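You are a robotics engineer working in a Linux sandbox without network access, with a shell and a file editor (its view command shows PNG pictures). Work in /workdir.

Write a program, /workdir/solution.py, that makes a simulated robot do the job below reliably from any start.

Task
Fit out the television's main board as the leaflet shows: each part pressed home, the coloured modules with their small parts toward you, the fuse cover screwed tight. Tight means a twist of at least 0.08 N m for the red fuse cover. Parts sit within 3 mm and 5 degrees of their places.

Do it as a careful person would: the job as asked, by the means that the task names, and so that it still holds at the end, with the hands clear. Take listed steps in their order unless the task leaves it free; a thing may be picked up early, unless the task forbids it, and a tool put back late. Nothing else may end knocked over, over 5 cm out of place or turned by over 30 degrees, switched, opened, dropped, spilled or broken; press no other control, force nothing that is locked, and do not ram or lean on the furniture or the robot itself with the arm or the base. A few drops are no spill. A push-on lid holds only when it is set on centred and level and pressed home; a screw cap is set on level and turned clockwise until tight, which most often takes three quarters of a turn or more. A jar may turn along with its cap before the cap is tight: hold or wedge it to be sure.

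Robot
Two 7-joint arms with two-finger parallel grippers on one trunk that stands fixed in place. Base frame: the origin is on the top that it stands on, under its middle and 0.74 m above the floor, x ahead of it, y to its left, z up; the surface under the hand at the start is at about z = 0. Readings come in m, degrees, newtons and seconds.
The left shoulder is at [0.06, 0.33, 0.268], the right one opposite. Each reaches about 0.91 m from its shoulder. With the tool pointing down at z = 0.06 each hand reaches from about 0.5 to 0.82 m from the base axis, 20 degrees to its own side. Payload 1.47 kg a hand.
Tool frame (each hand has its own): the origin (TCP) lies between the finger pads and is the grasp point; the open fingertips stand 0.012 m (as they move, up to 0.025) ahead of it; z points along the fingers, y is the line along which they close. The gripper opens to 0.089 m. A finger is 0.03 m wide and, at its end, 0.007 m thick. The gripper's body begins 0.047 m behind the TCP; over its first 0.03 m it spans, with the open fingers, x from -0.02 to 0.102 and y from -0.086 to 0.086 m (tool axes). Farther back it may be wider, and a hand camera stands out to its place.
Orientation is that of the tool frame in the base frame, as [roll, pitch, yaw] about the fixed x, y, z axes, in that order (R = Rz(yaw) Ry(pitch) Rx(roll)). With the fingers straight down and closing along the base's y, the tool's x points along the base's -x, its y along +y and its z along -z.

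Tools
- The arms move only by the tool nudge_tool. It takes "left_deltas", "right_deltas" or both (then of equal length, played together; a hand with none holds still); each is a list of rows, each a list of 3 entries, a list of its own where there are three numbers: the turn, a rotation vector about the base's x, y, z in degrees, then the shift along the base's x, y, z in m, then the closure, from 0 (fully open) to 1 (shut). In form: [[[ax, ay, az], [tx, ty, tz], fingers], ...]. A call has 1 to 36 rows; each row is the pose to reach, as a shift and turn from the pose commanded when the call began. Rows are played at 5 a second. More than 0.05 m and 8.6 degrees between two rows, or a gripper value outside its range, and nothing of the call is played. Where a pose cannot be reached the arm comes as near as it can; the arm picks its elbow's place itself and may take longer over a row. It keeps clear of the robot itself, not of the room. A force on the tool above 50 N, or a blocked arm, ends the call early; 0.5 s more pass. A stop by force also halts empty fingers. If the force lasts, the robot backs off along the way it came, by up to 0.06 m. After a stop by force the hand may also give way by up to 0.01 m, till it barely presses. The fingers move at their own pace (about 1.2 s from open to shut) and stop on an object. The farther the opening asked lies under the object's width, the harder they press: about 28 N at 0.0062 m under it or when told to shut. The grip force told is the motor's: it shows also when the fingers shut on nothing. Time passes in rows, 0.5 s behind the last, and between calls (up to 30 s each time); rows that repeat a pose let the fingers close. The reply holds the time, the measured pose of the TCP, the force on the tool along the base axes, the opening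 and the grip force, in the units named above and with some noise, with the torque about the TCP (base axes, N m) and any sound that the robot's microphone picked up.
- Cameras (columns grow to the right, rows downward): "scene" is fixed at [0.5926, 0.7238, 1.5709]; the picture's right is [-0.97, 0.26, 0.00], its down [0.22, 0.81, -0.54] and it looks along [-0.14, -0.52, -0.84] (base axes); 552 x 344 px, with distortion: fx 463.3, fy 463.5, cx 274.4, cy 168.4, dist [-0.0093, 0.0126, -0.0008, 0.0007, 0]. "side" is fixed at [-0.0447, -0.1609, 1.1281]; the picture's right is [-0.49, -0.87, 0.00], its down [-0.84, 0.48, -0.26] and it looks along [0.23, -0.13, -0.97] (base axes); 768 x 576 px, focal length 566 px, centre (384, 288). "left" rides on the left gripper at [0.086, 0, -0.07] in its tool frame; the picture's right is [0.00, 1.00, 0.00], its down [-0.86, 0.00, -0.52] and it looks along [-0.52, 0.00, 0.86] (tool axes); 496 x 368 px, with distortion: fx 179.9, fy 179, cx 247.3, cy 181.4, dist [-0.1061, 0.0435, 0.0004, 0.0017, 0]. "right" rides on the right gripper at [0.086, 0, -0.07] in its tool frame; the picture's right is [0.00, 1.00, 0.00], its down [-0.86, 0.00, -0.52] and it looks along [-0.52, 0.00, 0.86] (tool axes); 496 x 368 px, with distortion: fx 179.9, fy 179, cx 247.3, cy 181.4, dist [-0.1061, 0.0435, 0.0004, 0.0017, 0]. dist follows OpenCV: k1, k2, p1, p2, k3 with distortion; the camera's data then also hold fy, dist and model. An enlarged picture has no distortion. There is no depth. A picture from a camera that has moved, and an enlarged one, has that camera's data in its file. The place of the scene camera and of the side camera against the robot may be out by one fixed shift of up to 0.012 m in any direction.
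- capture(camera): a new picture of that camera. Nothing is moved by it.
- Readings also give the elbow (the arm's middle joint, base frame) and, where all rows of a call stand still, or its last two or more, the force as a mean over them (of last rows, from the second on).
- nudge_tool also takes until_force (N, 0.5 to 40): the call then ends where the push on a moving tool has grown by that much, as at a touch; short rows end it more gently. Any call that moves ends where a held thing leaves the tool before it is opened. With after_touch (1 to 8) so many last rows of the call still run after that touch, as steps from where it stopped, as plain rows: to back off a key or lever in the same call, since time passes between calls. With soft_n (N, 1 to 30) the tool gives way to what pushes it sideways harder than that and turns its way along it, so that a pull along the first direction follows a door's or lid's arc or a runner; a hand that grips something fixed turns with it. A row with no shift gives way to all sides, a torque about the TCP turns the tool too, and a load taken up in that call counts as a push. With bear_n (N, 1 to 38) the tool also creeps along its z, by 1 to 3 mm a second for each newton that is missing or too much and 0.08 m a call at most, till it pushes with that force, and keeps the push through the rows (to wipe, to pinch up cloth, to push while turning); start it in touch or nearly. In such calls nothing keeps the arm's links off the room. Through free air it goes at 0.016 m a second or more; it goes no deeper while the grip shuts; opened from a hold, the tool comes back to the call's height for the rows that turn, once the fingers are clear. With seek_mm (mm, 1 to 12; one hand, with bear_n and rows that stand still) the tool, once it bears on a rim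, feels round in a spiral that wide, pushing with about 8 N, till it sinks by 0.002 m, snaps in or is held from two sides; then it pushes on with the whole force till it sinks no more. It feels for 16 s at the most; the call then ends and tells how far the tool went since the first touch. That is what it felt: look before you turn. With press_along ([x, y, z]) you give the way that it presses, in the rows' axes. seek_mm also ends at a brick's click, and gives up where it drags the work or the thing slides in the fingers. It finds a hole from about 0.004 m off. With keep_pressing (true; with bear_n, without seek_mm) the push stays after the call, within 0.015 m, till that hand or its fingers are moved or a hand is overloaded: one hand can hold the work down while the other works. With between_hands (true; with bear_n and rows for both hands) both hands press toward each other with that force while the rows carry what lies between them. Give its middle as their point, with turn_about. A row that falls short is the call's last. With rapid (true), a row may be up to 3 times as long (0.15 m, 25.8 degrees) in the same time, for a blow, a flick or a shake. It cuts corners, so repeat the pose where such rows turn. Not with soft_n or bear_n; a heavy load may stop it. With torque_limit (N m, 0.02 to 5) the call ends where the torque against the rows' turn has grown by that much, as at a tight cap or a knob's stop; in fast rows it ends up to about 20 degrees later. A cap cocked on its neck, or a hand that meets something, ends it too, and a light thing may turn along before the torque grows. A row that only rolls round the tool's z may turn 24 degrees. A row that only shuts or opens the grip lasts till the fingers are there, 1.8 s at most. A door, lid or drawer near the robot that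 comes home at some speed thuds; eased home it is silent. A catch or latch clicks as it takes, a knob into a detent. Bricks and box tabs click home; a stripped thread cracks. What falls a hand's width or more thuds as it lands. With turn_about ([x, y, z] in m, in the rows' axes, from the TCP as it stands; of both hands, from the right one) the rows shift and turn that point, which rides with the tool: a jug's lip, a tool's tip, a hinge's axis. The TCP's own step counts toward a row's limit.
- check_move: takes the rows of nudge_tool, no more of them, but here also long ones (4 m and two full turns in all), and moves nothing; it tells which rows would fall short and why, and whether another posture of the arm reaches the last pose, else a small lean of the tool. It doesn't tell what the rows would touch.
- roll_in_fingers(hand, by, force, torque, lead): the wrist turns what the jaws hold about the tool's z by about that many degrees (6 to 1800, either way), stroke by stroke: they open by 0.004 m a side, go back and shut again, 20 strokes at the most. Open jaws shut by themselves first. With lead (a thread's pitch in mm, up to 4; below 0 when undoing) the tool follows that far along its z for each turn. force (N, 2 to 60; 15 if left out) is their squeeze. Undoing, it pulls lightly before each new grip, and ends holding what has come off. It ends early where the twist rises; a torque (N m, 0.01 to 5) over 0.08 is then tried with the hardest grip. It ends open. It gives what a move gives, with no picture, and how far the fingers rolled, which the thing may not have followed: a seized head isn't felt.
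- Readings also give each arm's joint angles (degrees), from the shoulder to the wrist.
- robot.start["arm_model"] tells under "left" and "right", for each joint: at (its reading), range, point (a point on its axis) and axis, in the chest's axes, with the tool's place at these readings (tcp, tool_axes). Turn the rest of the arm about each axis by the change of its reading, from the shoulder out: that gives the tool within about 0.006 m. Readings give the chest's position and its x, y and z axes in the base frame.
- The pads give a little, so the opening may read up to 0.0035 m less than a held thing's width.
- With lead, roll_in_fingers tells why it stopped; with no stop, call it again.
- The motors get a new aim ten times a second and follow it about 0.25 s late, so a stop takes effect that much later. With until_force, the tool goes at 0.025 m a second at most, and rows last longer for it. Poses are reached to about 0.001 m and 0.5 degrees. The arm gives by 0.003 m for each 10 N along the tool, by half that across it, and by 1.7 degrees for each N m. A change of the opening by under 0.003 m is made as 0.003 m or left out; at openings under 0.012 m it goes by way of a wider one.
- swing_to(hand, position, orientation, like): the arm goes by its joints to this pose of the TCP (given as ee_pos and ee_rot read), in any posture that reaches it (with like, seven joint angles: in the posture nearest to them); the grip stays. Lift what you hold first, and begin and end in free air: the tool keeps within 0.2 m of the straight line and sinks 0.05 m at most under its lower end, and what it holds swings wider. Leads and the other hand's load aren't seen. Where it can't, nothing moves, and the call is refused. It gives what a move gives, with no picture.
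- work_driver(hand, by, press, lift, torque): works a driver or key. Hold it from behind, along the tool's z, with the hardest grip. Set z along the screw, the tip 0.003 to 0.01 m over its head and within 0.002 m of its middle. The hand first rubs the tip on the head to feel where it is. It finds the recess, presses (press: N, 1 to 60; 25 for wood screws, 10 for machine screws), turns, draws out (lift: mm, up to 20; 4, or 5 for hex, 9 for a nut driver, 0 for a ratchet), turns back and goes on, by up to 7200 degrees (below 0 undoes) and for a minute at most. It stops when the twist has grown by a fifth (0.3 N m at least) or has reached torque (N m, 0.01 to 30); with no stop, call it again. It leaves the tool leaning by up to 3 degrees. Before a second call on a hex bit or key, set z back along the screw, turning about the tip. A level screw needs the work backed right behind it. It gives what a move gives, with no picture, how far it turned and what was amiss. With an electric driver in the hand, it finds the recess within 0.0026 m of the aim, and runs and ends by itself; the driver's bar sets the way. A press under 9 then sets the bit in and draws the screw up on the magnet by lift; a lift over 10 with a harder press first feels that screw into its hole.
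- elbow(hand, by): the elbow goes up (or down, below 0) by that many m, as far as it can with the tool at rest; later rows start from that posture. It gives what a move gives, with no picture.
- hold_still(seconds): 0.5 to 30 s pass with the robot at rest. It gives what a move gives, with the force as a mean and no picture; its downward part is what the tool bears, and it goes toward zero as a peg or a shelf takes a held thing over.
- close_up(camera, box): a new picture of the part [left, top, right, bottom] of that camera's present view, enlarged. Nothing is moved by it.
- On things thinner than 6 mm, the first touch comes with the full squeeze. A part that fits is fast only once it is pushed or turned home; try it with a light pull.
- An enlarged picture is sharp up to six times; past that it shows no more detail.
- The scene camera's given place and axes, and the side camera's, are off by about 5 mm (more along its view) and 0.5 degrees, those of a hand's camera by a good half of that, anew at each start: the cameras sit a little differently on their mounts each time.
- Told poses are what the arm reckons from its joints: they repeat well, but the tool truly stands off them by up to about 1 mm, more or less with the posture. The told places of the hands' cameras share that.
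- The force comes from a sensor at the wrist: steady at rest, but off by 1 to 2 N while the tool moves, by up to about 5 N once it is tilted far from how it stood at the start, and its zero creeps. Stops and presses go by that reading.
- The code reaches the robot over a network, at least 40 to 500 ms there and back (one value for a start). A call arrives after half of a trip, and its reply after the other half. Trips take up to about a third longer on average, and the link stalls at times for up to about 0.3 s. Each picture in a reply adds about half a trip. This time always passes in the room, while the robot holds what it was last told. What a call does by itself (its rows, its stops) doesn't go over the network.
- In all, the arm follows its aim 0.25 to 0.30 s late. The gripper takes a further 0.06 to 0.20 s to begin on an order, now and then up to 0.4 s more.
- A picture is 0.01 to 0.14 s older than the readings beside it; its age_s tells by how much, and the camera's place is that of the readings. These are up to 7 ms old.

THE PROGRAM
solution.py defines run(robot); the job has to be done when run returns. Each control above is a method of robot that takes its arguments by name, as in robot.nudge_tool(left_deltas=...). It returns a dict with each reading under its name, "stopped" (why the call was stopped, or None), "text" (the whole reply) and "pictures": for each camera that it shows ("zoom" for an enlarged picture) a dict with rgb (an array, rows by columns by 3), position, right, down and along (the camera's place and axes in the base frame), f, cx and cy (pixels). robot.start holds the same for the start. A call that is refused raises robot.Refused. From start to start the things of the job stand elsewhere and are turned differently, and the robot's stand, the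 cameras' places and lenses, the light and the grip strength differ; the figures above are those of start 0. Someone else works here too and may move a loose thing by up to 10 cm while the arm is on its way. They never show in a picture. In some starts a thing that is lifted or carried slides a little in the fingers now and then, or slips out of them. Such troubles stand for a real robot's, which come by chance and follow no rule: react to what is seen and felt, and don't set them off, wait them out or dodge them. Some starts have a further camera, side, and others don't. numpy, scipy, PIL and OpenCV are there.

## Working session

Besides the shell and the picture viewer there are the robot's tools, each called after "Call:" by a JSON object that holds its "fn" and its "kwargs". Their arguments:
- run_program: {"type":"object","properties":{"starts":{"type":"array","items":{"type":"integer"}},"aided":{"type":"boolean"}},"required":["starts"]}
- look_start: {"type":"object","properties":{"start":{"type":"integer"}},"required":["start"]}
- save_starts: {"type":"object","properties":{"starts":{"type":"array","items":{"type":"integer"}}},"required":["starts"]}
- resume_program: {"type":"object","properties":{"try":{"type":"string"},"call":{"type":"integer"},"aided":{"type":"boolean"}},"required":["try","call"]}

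Start 0 reads:
t: 0.0
left_ee_pos: [0.3876, -0.0565, 0.3213]
left_ee_rot: [179.9, 0.0, 180.0]
left_contact_force: [0.0, 0.0, 0.0]
left_torque: [0.0, 0.0, 0.0]
left_opening: 0.0889
left_gripper_force: 0.1
left_joint angles: [45.2, 5.4, 4.9, 95.1, -0.5, 79.5, -129.9]
left_elbow: [0.1131, 0.2701, 0.555]
right_ee_pos: [0.3354, -0.4829, 0.285]
right_ee_rot: [179.9, 0.1, 180.0]
right_contact_force: [0.0, 0.0, 0.0]
right_torque: [0.0, 0.0, 0.0]
right_opening: 0.0889
right_gripper_force: 0.0
right_joint angles: [-57.8, -35.4, 22.3, 136.6, 13.2, 77.1, 137.8]
right_elbow: [0.0081, -0.2089, 0.535]
chest position: [0.0001, -0.0, 0.268]
chest axes: [[1.0, 0.0, 0.0], [0.0, 1.0, 0.0], [0.0, 0.0, 1.0]]
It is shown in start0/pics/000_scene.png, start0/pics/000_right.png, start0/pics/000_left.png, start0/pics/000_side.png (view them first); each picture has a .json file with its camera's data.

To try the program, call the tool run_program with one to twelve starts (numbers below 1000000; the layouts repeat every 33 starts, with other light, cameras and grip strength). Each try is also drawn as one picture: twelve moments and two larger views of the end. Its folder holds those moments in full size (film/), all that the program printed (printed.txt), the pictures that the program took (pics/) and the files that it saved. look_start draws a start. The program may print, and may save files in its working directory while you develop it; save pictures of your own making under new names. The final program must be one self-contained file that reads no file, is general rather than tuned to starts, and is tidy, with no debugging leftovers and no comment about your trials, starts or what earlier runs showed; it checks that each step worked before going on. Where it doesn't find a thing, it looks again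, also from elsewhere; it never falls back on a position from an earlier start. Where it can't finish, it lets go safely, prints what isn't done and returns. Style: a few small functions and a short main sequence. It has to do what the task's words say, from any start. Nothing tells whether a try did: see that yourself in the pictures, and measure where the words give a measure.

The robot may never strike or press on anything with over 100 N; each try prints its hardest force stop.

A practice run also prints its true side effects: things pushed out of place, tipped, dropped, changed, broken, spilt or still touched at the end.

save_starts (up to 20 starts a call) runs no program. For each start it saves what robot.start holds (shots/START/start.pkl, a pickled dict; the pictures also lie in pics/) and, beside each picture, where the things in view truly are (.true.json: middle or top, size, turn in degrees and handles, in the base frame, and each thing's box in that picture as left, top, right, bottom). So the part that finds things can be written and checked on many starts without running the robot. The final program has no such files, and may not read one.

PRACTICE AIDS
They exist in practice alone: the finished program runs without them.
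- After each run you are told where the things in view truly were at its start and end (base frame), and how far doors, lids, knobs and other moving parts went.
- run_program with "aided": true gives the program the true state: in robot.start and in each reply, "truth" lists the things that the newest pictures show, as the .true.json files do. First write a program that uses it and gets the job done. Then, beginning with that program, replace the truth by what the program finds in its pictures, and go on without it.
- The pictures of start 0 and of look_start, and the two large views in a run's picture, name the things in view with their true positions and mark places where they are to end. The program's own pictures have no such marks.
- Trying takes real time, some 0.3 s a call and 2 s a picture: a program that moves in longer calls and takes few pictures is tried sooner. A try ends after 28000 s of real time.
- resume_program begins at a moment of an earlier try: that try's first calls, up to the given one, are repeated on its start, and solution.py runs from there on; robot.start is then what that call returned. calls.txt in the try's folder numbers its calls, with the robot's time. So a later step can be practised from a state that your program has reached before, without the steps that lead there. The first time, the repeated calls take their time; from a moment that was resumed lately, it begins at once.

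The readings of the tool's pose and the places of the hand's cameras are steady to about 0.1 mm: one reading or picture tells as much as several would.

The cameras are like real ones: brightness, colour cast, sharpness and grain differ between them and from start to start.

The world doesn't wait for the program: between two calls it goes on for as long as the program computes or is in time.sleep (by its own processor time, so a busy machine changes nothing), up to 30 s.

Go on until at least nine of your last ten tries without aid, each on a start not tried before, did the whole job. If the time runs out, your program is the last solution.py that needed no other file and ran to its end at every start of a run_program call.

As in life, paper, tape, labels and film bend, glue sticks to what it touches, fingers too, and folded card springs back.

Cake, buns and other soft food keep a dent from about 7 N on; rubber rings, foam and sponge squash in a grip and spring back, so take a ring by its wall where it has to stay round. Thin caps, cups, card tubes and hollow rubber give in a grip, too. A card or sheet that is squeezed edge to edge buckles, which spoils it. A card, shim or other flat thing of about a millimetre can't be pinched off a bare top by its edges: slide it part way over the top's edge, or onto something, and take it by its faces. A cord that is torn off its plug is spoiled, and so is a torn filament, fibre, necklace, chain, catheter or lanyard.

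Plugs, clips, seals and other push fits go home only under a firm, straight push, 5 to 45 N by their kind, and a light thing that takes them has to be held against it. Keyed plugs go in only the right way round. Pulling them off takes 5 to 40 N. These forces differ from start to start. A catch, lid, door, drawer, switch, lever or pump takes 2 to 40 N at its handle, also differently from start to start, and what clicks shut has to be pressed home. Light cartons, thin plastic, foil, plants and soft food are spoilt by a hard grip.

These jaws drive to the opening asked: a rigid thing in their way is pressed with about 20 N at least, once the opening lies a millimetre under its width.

```bash
cd /workdir; ls -laR . | head -50; for f in start0/pics/*.json; do echo $f; cat $f; echo; done; nproc; free -g; python3 -c "import cv2, numpy, scipy; print(cv2.__version__, numpy.__version__, scipy.__version__)"
```

```text
.:
total 16
drwxr-xr-x  4 agent agent 4096 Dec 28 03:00 .
drwxr-xr-x 22 root  root  4096 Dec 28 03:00 ..
drwxr-xr-x  2 agent agent 4096 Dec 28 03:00 pics
drwxr-xr-x  3 agent agent 4096 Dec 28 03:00 start0

./pics:
total 8
drwxr-xr-x 2 agent agent 4096 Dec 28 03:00 .
drwxr-xr-x 4 agent agent 4096 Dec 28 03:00 ..

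./start0:
total 12
drwxr-xr-x 3 agent agent 4096 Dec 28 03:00 .
drwxr-xr-x 4 agent agent 4096 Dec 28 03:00 ..
drwxr-xr-x 2 agent agent 4096 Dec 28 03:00 pics

./start0/pics:
total 1476
drwxr-xr-x 2 agent agent   4096 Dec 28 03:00 .
drwxr-xr-x 3 agent agent   4096 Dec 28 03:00 ..
-rw-r--r-- 1 agent agent    273 Jan  1  1970 000_left.json
-rw-r--r-- 1 agent agent 283404 Jan  1  1970 000_left.png
-rw-r--r-- 1 agent agent    273 Jan  1  1970 000_right.json
-rw-r--r-- 1 agent agent 268740 Jan  1  1970 000_right.png
-rw-r--r-- 1 agent agent    277 Jan  1  1970 000_scene.json
-rw-r--r-- 1 agent agent 277006 Jan  1  1970 000_scene.png
-rw-r--r-- 1 agent agent    200 Jan  1  1970 000_side.json
-rw-r--r-- 1 agent agent 648633 Jan  1  1970 000_side.png
start0/pics/000_left.json
{"position": [0.3022, -0.0566, 0.3904], "right": [0.0008, 1.0, 0.0026], "down": [0.8555, -0.002, 0.5178], "along": [0.5178, 0.0018, -0.8555], "f": 179.9, "cx": 247.3, "cy": 181.4, "fy": 179.0, "dist": [-0.1061, 0.0435, 0.0004, 0.0017, 0], "model": "radial", "age_s": 0.021}
start0/pics/000_right.json
{"position": [0.2494, -0.4829, 0.3555], "right": [0.0016, 1.0, 0.003], "down": [0.8551, -0.0029, 0.5185], "along": [0.5185, 0.0017, -0.8551], "f": 179.9, "cx": 247.3, "cy": 181.4, "fy": 179.0, "dist": [-0.1061, 0.0435, 0.0004, 0.0017, 0], "model": "radial", "age_s": 0.046}
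start0/pics/000_scene.json
{"position": [0.5926, 0.7238, 1.5709], "right": [-0.9665, 0.2568, 0.0], "down": [0.2159, 0.8124, -0.5417], "along": [-0.1391, -0.5235, -0.8406], "f": 463.3, "cx": 274.4, "cy": 168.4, "fy": 463.5, "dist": [-0.0093, 0.0126, -0.0008, 0.0007, 0], "model": "radial", "age_s": 0.083}
start0/pics/000_side.json
{"position": [-0.0447, -0.1609, 1.1281], "right": [-0.492, -0.8706, 0.0], "down": [-0.8409, 0.4753, -0.2588], "along": [0.2253, -0.1273, -0.9659], "f": 565.5, "cx": 384.0, "cy": 288.0, "age_s": 0.075}
2
               total        used        free      shared  buff/cache   available
Mem:               3           0           3           0           0           3
Swap:              0           0           0
4.12.0 2.3.5 1.16.1
```

View /workdir/start0/pics/000_scene.png

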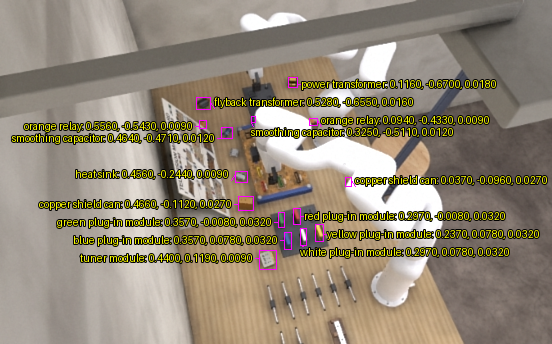

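View /workdir/start0/pics/000_right.png

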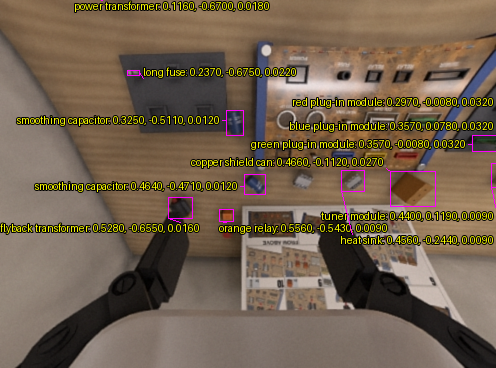

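View /workdir/start0/pics/000_left.png

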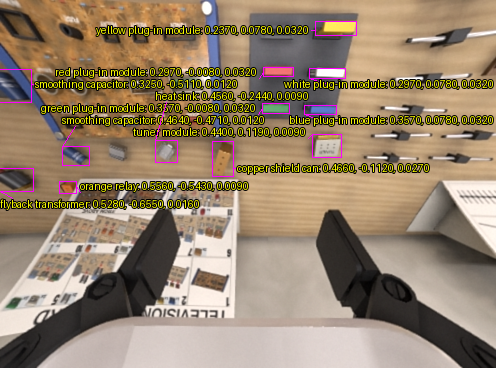

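View /workdir/start0/pics/000_side.png

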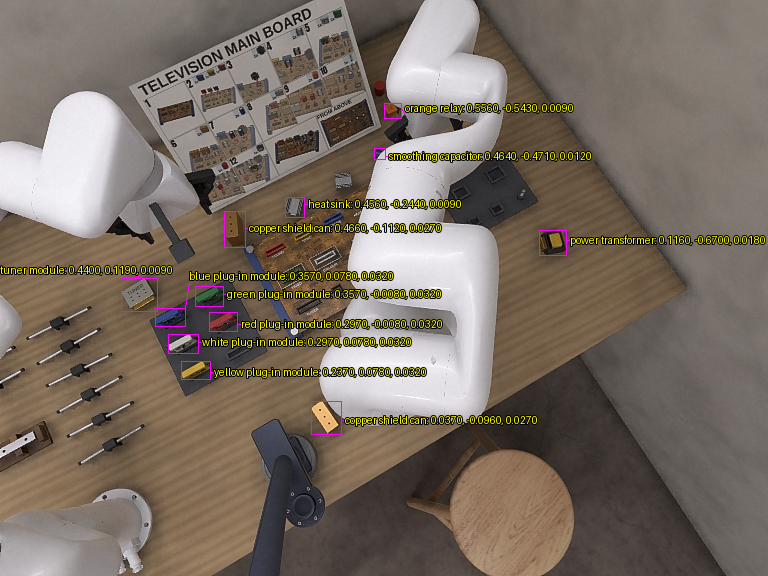

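Call:
{"fn": "save_starts", "kwargs": {"starts": [0,1,2,3,4,5,6,7,8,9,10,11,12,13,14,15,16,17,18,19]}}

```text
shots/0: start.pkl, pics/000_scene.true.json, pics/000_right.true.json, pics/000_left.true.json, pics/000_side.true.json
shots/1: start.pkl, pics/000_scene.true.json, pics/000_right.true.json, pics/000_left.true.json, pics/000_side.true.json
shots/2: start.pkl, pics/000_scene.true.json, pics/000_right.true.json, pics/000_left.true.json, pics/000_side.true.json
shots/3: start.pkl, pics/000_scene.true.json, pics/000_right.true.json, pics/000_left.true.json, pics/000_side.true.json
shots/4: start.pkl, pics/000_scene.true.json, pics/000_right.true.json, pics/000_left.true.json, pics/000_side.true.json
shots/5: start.pkl, pics/000_scene.true.json, pics/000_right.true.json, pics/000_left.true.json, pics/000_side.true.json
shots/6: start.pkl, pics/000_scene.true.json, pics/000_right.true.json, pics/000_left.true.json, pics/000_side.true.json
shots/7: start.pkl, pics/000_scene.true.json, pics/000_right.true.json, pics/000_left.true.json, pics/000_side.true.json
shots/8: start.pkl, pics/000_scene.true.json, pics/000_right.true.json, pics/000_left.true.json, pics/000_side.true.json
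shots/9: start.pkl, pics/000_scene.true.json, pics/000_right.true.json, pics/000_left.true.json, pics/000_side.true.json
shots/10: start.pkl, pics/000_scene.true.json, pics/000_right.true.json, pics/000_left.true.json, pics/000_side.true.json
shots/11: start.pkl, pics/000_scene.true.json, pics/000_right.true.json, pics/000_left.true.json, pics/000_side.true.json
shots/12: start.pkl, pics/000_scene.true.json, pics/000_right.true.json, pics/000_left.true.json, pics/000_side.true.json
shots/13: start.pkl, pics/000_scene.true.json, pics/000_right.true.json, pics/000_left.true.json, pics/000_side.true.json
shots/14: start.pkl, pics/000_scene.true.json, pics/000_right.true.json, pics/000_left.true.json, pics/000_side.true.json
shots/15: start.pkl, pics/000_scene.true.json, pics/000_right.true.json, pics/000_left.true.json, pics/000_side.true.json
shots/16: start.pkl, pics/000_scene.true.json, pics/000_right.true.json, pics/000_left.true.json, pics/000_side.true.json
shots/17: start.pkl, pics/000_scene.true.json, pics/000_right.true.json, pics/000_left.true.json, pics/000_side.true.json
shots/18: start.pkl, pics/000_scene.true.json, pics/000_right.true.json, pics/000_left.true.json, pics/000_side.true.json
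shots/19: start.pkl, pics/000_scene.true.json, pics/000_right.true.json, pics/000_left.true.json, pics/000_side.true.json
```

Call:
{"fn": "look_start", "kwargs": {"start": 1}}

```text
t: 0.0
left_ee_pos: [0.5271, 0.0855, 0.3641]
left_ee_rot: [180.0, 0.0, 180.0]
left_contact_force: [0.0, 0.0, 0.0]
left_torque: [0.0, 0.0, 0.0]
left_opening: 0.0887
left_gripper_force: 0.0
left_joint angles: [7.5, 11.5, 23.6, 81.4, -4.6, 88.0, -149.2]
left_elbow: [0.162, 0.295, 0.545]
right_ee_pos: [0.3708, -0.2771, 0.3195]
right_ee_rot: [-179.9, 0.1, -179.9]
right_contact_force: [0.0, 0.0, 0.0]
right_torque: [0.0, 0.0, 0.0]
right_opening: 0.0887
right_gripper_force: 0.0
right_joint angles: [71.1, -48.1, -40.5, 129.3, -29.0, 90.8, -139.1]
right_elbow: [0.0299, -0.5221, 0.494]
chest position: [-0.0, 0.0, 0.2679]
chest axes: [[1.0, 0.0004, 0.0], [-0.0004, 1.0, 0.0], [0.0, 0.0, 1.0]]
pictures: runs/002_start1/pics/000_scene.png, runs/002_start1/pics/000_right.png, runs/002_start1/pics/000_left.png, runs/002_start1/pics/000_side.png
```

```bash
cd /workdir; ls shots/0 shots/0/pics; cat shots/0/pics/000_side.true.json; echo; python3 -c "
import pickle
d=pickle.load(open('shots/0/start.pkl','rb'))
for k,v in d.items():
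    if k=='pictures':
        for c,p in v.items(): print(c,{a:(b if a!='rgb' else b.shape) for a,b in p.items()})
    else: print(k,':',v)
"
```

```text
shots/0:
pics
start.pkl

shots/0/pics:
000_left.json
000_left.png
000_left.true.json
000_right.json
000_right.png
000_right.true.json
000_scene.json
000_scene.png
000_scene.true.json
000_side.json
000_side.png
000_side.true.json
{"time_s": 0.0, "things": [{"name": "long fuse", "centre": [0.237, -0.675, 0.022], "size": [0.006, 0.006, 0.032], "yaw": -90.0, "tilt": 0, "foot_top_z": [0.006, 0.038]}, {"name": "copper shield can", "centre": [0.037, -0.096, 0.027], "size": [0.055, 0.025, 0.055], "yaw": 6.0, "tilt": 0, "foot_top_z": [0.0, 0.055], "box": [311, 401, 341, 434]}, {"name": "copper shield can", "centre": [0.466, -0.112, 0.027], "size": [0.055, 0.025, 0.055], "yaw": -21.0, "tilt": 0, "foot_top_z": [0.0, 0.055], "box": [224, 211, 245, 247]}, {"name": "red plug-in module", "centre": [0.297, -0.008, 0.032], "size": [0.046, 0.012, 0.049], "yaw": -90.0, "tilt": 0, "foot_top_z": [0.007, 0.056], "box": [209, 312, 237, 331]}, {"name": "yellow plug-in module", "centre": [0.237, 0.078, 0.032], "size": [0.046, 0.012, 0.049], "yaw": -90.0, "tilt": 0, "foot_top_z": [0.007, 0.056], "box": [181, 361, 210, 379]}, {"name": "blue plug-in module", "centre": [0.357, 0.078, 0.032], "size": [0.046, 0.012, 0.049], "yaw": -90.0, "tilt": 0, "foot_top_z": [0.007, 0.056], "box": [155, 308, 185, 326]}, {"name": "green plug-in module", "centre": [0.357, -0.008, 0.032], "size": [0.046, 0.012, 0.049], "yaw": -90.0, "tilt": 0, "foot_top_z": [0.007, 0.056], "box": [195, 286, 223, 306]}, {"name": "white plug-in module", "centre": [0.297, 0.078, 0.032], "size": [0.046, 0.012, 0.049], "yaw": -90.0, "tilt": 0, "foot_top_z": [0.007, 0.056], "box": [168,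 334, 198, 353]}, {"name": "tuner module", "centre": [0.44, 0.119, 0.009], "size": [0.054, 0.018, 0.047], "yaw": 94.0, "tilt": 90, "foot_top_z": [0.0, 0.018], "box": [121, 278, 157, 311]}, {"name": "orange relay", "centre": [0.094, -0.433, 0.009], "size": [0.022, 0.018, 0.035], "yaw": 73.0, "tilt": 90, "foot_top_z": [0.0, 0.018]}, {"name": "orange relay", "centre": [0.556, -0.543, 0.009], "size": [0.022, 0.018, 0.035], "yaw": 178.0, "tilt": 90, "foot_top_z": [0.0, 0.018], "box": [384, 103, 401, 118]}, {"name": "flyback transformer", "centre": [0.528, -0.655, 0.016], "size": [0.046, 0.031, 0.06], "yaw": -70.0, "tilt": 90, "foot_top_z": [0.0, 0.031]}, {"name": "power transformer", "centre": [0.116, -0.67, 0.018], "size": [0.044, 0.036, 0.045], "yaw": -19.0, "tilt": 90, "foot_top_z": [0.0, 0.036], "box": [539, 230, 566, 255]}, {"name": "smoothing capacitor", "centre": [0.325, -0.511, 0.012], "size": [0.025, 0.024, 0.042], "yaw": -81.0, "tilt": 90, "foot_top_z": [0.0, 0.024]}, {"name": "smoothing capacitor", "centre": [0.464, -0.471, 0.012], "size": [0.025, 0.024, 0.042], "yaw": 134.0, "tilt": 90, "foot_top_z": [0.0, 0.024], "box": [374, 148, 385, 159]}, {"name": "heat sink", "centre": [0.456, -0.244, 0.009], "size": [0.032, 0.018, 0.034], "yaw": 50.0, "tilt": 90, "foot_top_z": [0.0, 0.018], "box": [285, 197, 304, 217]}]}
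stopped : None
text : t: 0.0
left_ee_pos: [0.3876, -0.0565, 0.3213]
left_ee_rot: [179.9, 0.0, 180.0]
left_contact_force: [0.0, 0.0, 0.0]
left_torque: [0.0, 0.0, 0.0]
left_opening: 0.0889
left_gripper_force: 0.1
left_joint angles: [45.2, 5.4, 4.9, 95.1, -0.5, 79.5, -129.9]
left_elbow: [0.1131, 0.2701, 0.555]
right_ee_pos: [0.3354, -0.4829, 0.285]
right_ee_rot: [179.9, 0.1, 180.0]
right_contact_force: [0.0, 0.0, 0.0]
right_torque: [0.0, 0.0, 0.0]
right_opening: 0.0889
right_gripper_force: 0.0
right_joint angles: [-57.8, -35.4, 22.3, 136.6, 13.2, 77.1, 137.8]
right_elbow: [0.0081, -0.2089, 0.535]
chest position: [0.0001, -0.0, 0.268]
chest axes: [[1.0, 0.0, 0.0], [0.0, 1.0, 0.0], [0.0, 0.0, 1.0]]
t : 0.0
left_ee_pos : [0.3876, -0.0565, 0.3213]
left_ee_rot : [179.9, 0.0, 180.0]
left_contact_force : [0.0, 0.0, 0.0]
left_torque : [0.0, 0.0, 0.0]
left_opening : 0.0889
left_gripper_force : 0.1
left_joint angles : [45.2, 5.4, 4.9, 95.1, -0.5, 79.5, -129.9]
left_elbow : [0.1131, 0.2701, 0.555]
right_ee_pos : [0.3354, -0.4829, 0.285]
right_ee_rot : [179.9, 0.1, 180.0]
right_contact_force : [0.0, 0.0, 0.0]
right_torque : [0.0, 0.0, 0.0]
right_opening : 0.0889
right_gripper_force : 0.0
right_joint angles : [-57.8, -35.4, 22.3, 136.6, 13.2, 77.1, 137.8]
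right_elbow : [0.0081, -0.2089, 0.535]
chest position : [0.0001, -0.0, 0.268]
chest axes : [[1.0, 0.0, 0.0], [0.0, 1.0, 0.0], [0.0, 0.0, 1.0]]
scene {'position': array([0.5926, 0.7238, 1.5709]), 'right': array([-0.9665,  0.2568,  0.    ]), 'down': array([ 0.2159,  0.8124, -0.5417]), 'along': array([-0.1391, -0.5235, -0.8406]), 'f': 463.3, 'cx': 274.4, 'cy': 168.4, 'fy': 463.5, 'dist': array([-0.0093,  0.0126, -0.0008,  0.0007,  0.    ]), 'model': 'radial', 'age_s': 0.083, 'rgb': (344, 552, 3)}
right {'position': array([ 0.2494, -0.4829,  0.3555]), 'right': array([0.0016, 1.    , 0.003 ]), 'down': array([ 0.8551, -0.0029,  0.5185]), 'along': array([ 0.5185,  0.0017, -0.8551]), 'f': 179.9, 'cx': 247.3, 'cy': 181.4, 'fy': 179.0, 'dist': array([-0.1061,  0.0435,  0.0004,  0.0017,  0.    ]), 'model': 'radial', 'age_s': 0.046, 'rgb': (368, 496, 3)}
left {'position': array([ 0.3022, -0.0566,  0.3904]), 'right': array([8.0e-04, 1.0e+00, 2.6e-03]), 'down': array([ 0.8555, -0.002 ,  0.5178]), 'along': array([ 0.5178,  0.0018, -0.8555]), 'f': 179.9, 'cx': 247.3, 'cy': 181.4, 'fy': 179.0, 'dist': array([-0.1061,  0.0435,  0.0004,  0.0017,  0.    ]), 'model': 'radial', 'age_s': 0.021, 'rgb': (368, 496, 3)}
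side {'position': array([-0.0447, -0.1609,  1.1281]), 'right': array([-0.492 , -0.8706,  0.    ]), 'down': array([-0.8409,  0.4753, -0.2588]), 'along': array([ 0.2253, -0.1273, -0.9659]), 'f': 565.5, 'cx': 384.0, 'cy': 288.0, 'age_s': 0.075, 'rgb': (576, 768, 3)}
arm_model : {'left': {'at': [45.17, 5.44, 4.85, 95.1, -0.53, 79.53, -129.9], 'range': [[-175.0, 175.0], [-116.0, 118.0], [-175.0, 175.0], [-3.0, 181.0], [-175.0, 175.0], [-95.0, 178.0], [-175.0, 175.0]], 'point': [[0.06, 0.33, 0.0], [0.06, 0.33, 0.0], [0.0796, 0.3103, 0.2917], [0.1132, 0.2702, 0.2867], [0.3388, 0.0015, 0.3004], [0.3388, 0.0015, 0.3004], [0.3875, -0.0567, 0.2033]], 'axis': [[0.0, 0.0, -1.0], [0.7092, 0.705, 0.0], [-0.0669, 0.0673, -0.9955], [0.7661, 0.6427, -0.008], [-0.6308, 0.7542, 0.1827], [0.7672, 0.6414, 0.001], [-0.0002, -0.0014, 1.0]], 'slides': [False, False, False, False, False, False, False], 'tcp': [0.3876, -0.0565, 0.0535], 'tool_axes': [[-1.0, 0.0, -0.0002], [0.0, 1.0, 0.0014], [0.0002, 0.0014, -1.0]]}, 'right': {'at': [-57.81, -35.42, 22.35, 136.61, 13.18, 77.09, 137.75], 'range': [[-175.0, 175.0], [-116.0, 118.0], [-175.0, 175.0], [-3.0, 181.0], [-175.0, 175.0], [-95.0, 178.0], [-175.0, 175.0]], 'point': [[0.06, -0.33, 0.0], [0.06, -0.33, 0.0], [-0.0305, -0.1863, 0.2388], [0.0075, -0.2091, 0.267], [0.2788, -0.4321, 0.2638], [0.2788, -0.4321, 0.2638], [0.3352, -0.483, 0.1668]], 'axis': [[0.0, 0.0, 1.0], [0.8463, 0.5327, 0.0], [-0.3087, 0.4905, 0.8149], [0.6177, 0.7549, -0.2204], [0.7212, -0.6555, -0.2239], [0.6729, 0.7397, 0.002], [0.001, 0.0018, -1.0]], 'slides': [False, False, False, False, False, False, False], 'tcp': [0.3353, -0.4828, 0.017], 'tool_axes': [[-1.0, 0.0008, -0.001], [0.0008, 1.0, 0.0018], [0.001, 0.0018, -1.0]]}}
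```

View /workdir/runs/002_start1/pics/000_side.png

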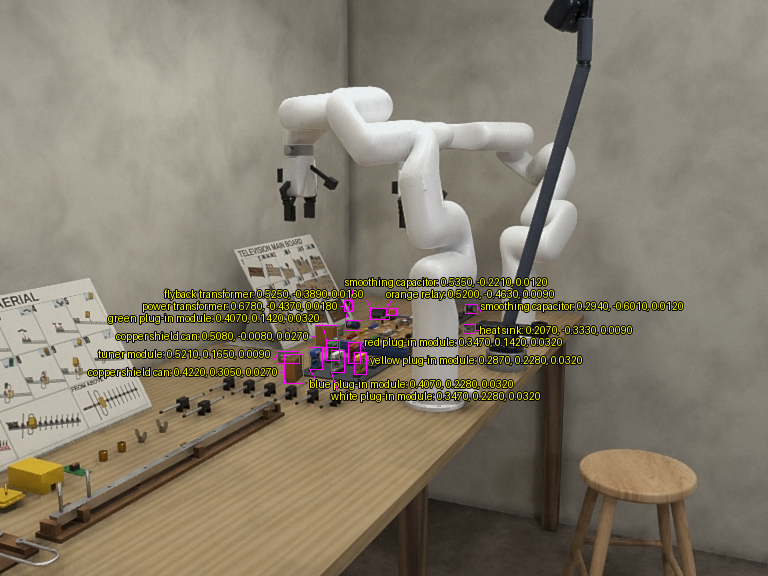

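View /workdir/runs/002_start1/pics/000_right.png

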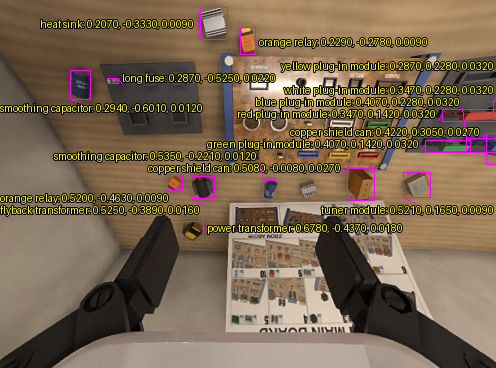

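Call:
{"fn": "save_starts", "kwargs": {"starts": [20,21,22,23,24,25,26,27,28,29,30,31,32]}}

```text
shots/20: start.pkl, pics/000_scene.true.json, pics/000_right.true.json, pics/000_left.true.json, pics/000_side.true.json
shots/21: start.pkl, pics/000_scene.true.json, pics/000_right.true.json, pics/000_left.true.json, pics/000_side.true.json
shots/22: start.pkl, pics/000_scene.true.json, pics/000_right.true.json, pics/000_left.true.json, pics/000_side.true.json
shots/23: start.pkl, pics/000_scene.true.json, pics/000_right.true.json, pics/000_left.true.json, pics/000_side.true.json
shots/24: start.pkl, pics/000_scene.true.json, pics/000_right.true.json, pics/000_left.true.json, pics/000_side.true.json
shots/25: start.pkl, pics/000_scene.true.json, pics/000_right.true.json, pics/000_left.true.json, pics/000_side.true.json
shots/26: start.pkl, pics/000_scene.true.json, pics/000_right.true.json, pics/000_left.true.json, pics/000_side.true.json
shots/27: start.pkl, pics/000_scene.true.json, pics/000_right.true.json, pics/000_left.true.json, pics/000_side.true.json
shots/28: start.pkl, pics/000_scene.true.json, pics/000_right.true.json, pics/000_left.true.json, pics/000_side.true.json
shots/29: start.pkl, pics/000_scene.true.json, pics/000_right.true.json, pics/000_left.true.json, pics/000_side.true.json
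shots/30: start.pkl, pics/000_scene.true.json, pics/000_right.true.json, pics/000_left.true.json, pics/000_side.true.json
shots/31: start.pkl, pics/000_scene.true.json, pics/000_right.true.json, pics/000_left.true.json, pics/000_side.true.json
shots/32: start.pkl, pics/000_scene.true.json, pics/000_right.true.json, pics/000_left.true.json, pics/000_side.true.json
```

```bash
cd /workdir; cat > solution.py <<'EOF'
import json, numpy as np
def run(robot):
    print(json.dumps(robot.start.get("truth"), indent=0, default=str).replace("\n"," "))
    print([m for m in dir(robot) if not m.startswith('_')])
    r = robot.close_up(camera="side", box=[120, 0, 400, 210])
    print(r["text"])
    print({k:v for k,v in r["pictures"]["zoom"].items() if k!='rgb'}, r["pictures"]["zoom"]["rgb"].shape)
    r = robot.close_up(camera="side", box=[130, 40, 260, 140])
    r = robot.close_up(camera="right", box=[240, 30, 496, 200])
    r = robot.close_up(camera="right", box=[100, 30, 260, 150])
    r = robot.close_up(camera="left", box=[240, 0, 400, 170])
    print(r["text"])
    print({k:v for k,v in r["pictures"]["zoom"].items() if k!='rgb'}, r["pictures"]["zoom"]["rgb"].shape)
    print(r.keys())
EOF
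```

```text
(no output)
```

Call:
{"fn": "run_program", "kwargs": {"starts": [0], "aided": true}}

```text
start 0: the program ran to its end; ended at 0 s after 5 calls; force stops 0; side effects: none; picture: runs/004_start0/film.png
truly, at the start (base frame, m): long fuse middle [0.237, -0.675, 0.022], turned -90.0 degrees; copper shield can middle [0.037, -0.096, 0.027], turned 6.0 degrees; copper shield can middle [0.466, -0.112, 0.027], turned -21.0 degrees; red plug-in module middle [0.297, -0.008, 0.032], turned -90.0 degrees; yellow plug-in module middle [0.237, 0.078, 0.032], turned -90.0 degrees; blue plug-in module middle [0.357, 0.078, 0.032], turned -90.0 degrees; green plug-in module middle [0.357, -0.008, 0.032], turned -90.0 degrees; white plug-in module middle [0.297, 0.078, 0.032], turned -90.0 degrees; tuner module middle [0.44, 0.119, 0.009], turned 94.0 degrees; orange relay middle [0.094, -0.433, 0.009], turned 73.0 degrees; orange relay middle [0.556, -0.543, 0.009], turned 178.0 degrees; flyback transformer middle [0.528, -0.655, 0.016], turned -70.0 degrees; power transformer middle [0.116, -0.67, 0.018], turned -19.0 degrees; smoothing capacitor middle [0.325, -0.511, 0.012], turned -81.0 degrees; smoothing capacitor middle [0.464, -0.471, 0.012], turned 134.0 degrees; heat sink middle [0.456, -0.244, 0.009], turned 50.0 degrees
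truly, at the end (base frame, m): long fuse middle [0.237, -0.675, 0.022], turned -90.0 degrees; copper shield can middle [0.037, -0.096, 0.027], turned 6.0 degrees; copper shield can middle [0.466, -0.112, 0.027], turned -21.0 degrees; red plug-in module middle [0.297, -0.008, 0.032], turned -90.0 degrees; yellow plug-in module middle [0.237, 0.078, 0.032], turned -90.0 degrees; blue plug-in module middle [0.357, 0.078, 0.032], turned -90.0 degrees; green plug-in module middle [0.357, -0.008, 0.032], turned -90.0 degrees; white plug-in module middle [0.297, 0.078, 0.032], turned -90.0 degrees; tuner module middle [0.44, 0.119, 0.009], turned 94.0 degrees; orange relay middle [0.094, -0.433, 0.009], turned 73.0 degrees; orange relay middle [0.556, -0.543, 0.009], turned 178.0 degrees; flyback transformer middle [0.528, -0.655, 0.016], turned -70.0 degrees; power transformer middle [0.116, -0.67, 0.018], turned -19.0 degrees; smoothing capacitor middle [0.325, -0.511, 0.012], turned -81.0 degrees; smoothing capacitor middle [0.464, -0.471, 0.012], turned 134.0 degrees; heat sink middle [0.456, -0.244, 0.009], turned 50.0 degrees
 ], "yaw": -90.0, "tilt": 0, "foot_top_z": [ 0.007, 0.056 ] }, { "name": "blue plug-in module", "centre": [ 0.357, 0.078, 0.032 ], "size": [ 0.046, 0.012, 0.049 ], "yaw": -90.0, "tilt": 0, "foot_top_z": [ 0.007, 0.056 ] }, { "name": "green plug-in module", "centre": [ 0.357, -0.008, 0.032 ], "size": [ 0.046, 0.012, 0.049 ], "yaw": -90.0, "tilt": 0, "foot_top_z": [ 0.007, 0.056 ] }, { "name": "white plug-in module", "centre": [ 0.297, 0.078, 0.032 ], "size": [ 0.046, 0.012, 0.049 ], "yaw": -90.0, "tilt": 0, "foot_top_z": [ 0.007, 0.056 ] }, { "name": "tuner module", "centre": [ 0.44, 0.119, 0.009 ], "size": [ 0.054, 0.018, 0.047 ], "yaw": 94.0, "tilt":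 90, "foot_top_z": [ 0.0, 0.018 ] }, { "name": "orange relay", "centre": [ 0.094, -0.433, 0.009 ], "size": [ 0.022, 0.018, 0.035 ], "yaw": 73.0, "tilt": 90, "foot_top_z": [ 0.0, 0.018 ] }, { "name": "orange relay", "centre": [ 0.556, -0.543, 0.009 ], "size": [ 0.022, 0.018, 0.035 ], "yaw": 178.0, "tilt": 90, "foot_top_z": [ 0.0, 0.018 ] }, { "name": "flyback transformer", "centre": [ 0.528, -0.655, 0.016 ], "size": [ 0.046, 0.031, 0.06 ], "yaw": -70.0, "tilt": 90, "foot_top_z": [ 0.0, 0.031 ] }, { "name": "power transformer", "centre": [ 0.116, -0.67, 0.018 ], "size": [ 0.044, 0.036, 0.045 ], "yaw": -19.0, "tilt": 90, "foot_top_z": [ 0.0, 0.036 ] }, { "name": "smoothing capacitor", "centre": [ 0.325, -0.511, 0.012 ], "size": [ 0.025, 0.024, 0.042 ], "yaw": -81.0, "tilt": 90, "foot_top_z": [ 0.0, 0.024 ] }, { "name": "smoothing capacitor", "centre": [ 0.464, -0.471, 0.012 ], "size": [ 0.025, 0.024, 0.042 ], "yaw": 134.0, "tilt": 90, "foot_top_z": [ 0.0, 0.024 ] }, { "name": "heat sink", "centre": [ 0.456, -0.244, 0.009 ], "size": [ 0.032, 0.018, 0.034 ], "yaw": 50.0, "tilt": 90, "foot_top_z": [ 0.0, 0.018 ] } ]
['Refused', 'start']
2.74 times; it has an f, cx and cy of its own
{'position': array([-0.0447, -0.1609,  1.1281]), 'right': array([-0.492 , -0.8706,  0.    ]), 'down': array([-0.8409,  0.4753, -0.2588]), 'along': array([ 0.2253, -0.1273, -0.9659]), 'f': 1551.2, 'cx': 724.1, 'cy': 789.9, 'age_s': 0.098} (576, 768, 3)
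2.01 times; it has an f, cx and cy of its own
{'position': array([ 0.3021, -0.0566,  0.3903]), 'right': array([0.001 , 1.    , 0.0027]), 'down': array([ 0.8557, -0.0022,  0.5175]), 'along': array([ 0.5175,  0.0018, -0.8557]), 'f': 361.3, 'cx': 93.1, 'cy': 391.8, 'age_s': 0.047} (369, 496, 3)
dict_keys(['stopped', 'text', '2.01 times; it has an f, cx and cy of its own', 'truth', 'pictures'])
```

```bash
cd /workdir; ls -R runs/004_start0; cat runs/004_start0/calls.txt
```

```text
runs/004_start0:
calls.txt
film
film.png
pics
printed.txt
solution.py

runs/004_start0/film:
00_0s.png
01_0s.png
02_0s.png
03_0s.png
04_0s.png
05_0s.png
06_0s.png
07_0s.png
08_0s.png
09_0s.png
10_0s.png
11_0s.png

runs/004_start0/pics:
000_left.json
000_left.png
000_right.json
000_right.png
000_scene.json
000_scene.png
000_side.json
000_side.png
001_zoom.json
001_zoom.png
002_zoom.json
002_zoom.png
003_zoom.json
003_zoom.png
004_zoom.json
004_zoom.png
005_zoom.json
005_zoom.png
1 0.1 s close_up
2 0.2 s close_up
3 0.3 s close_up
4 0.4 s close_up
5 0.5 s close_up
```

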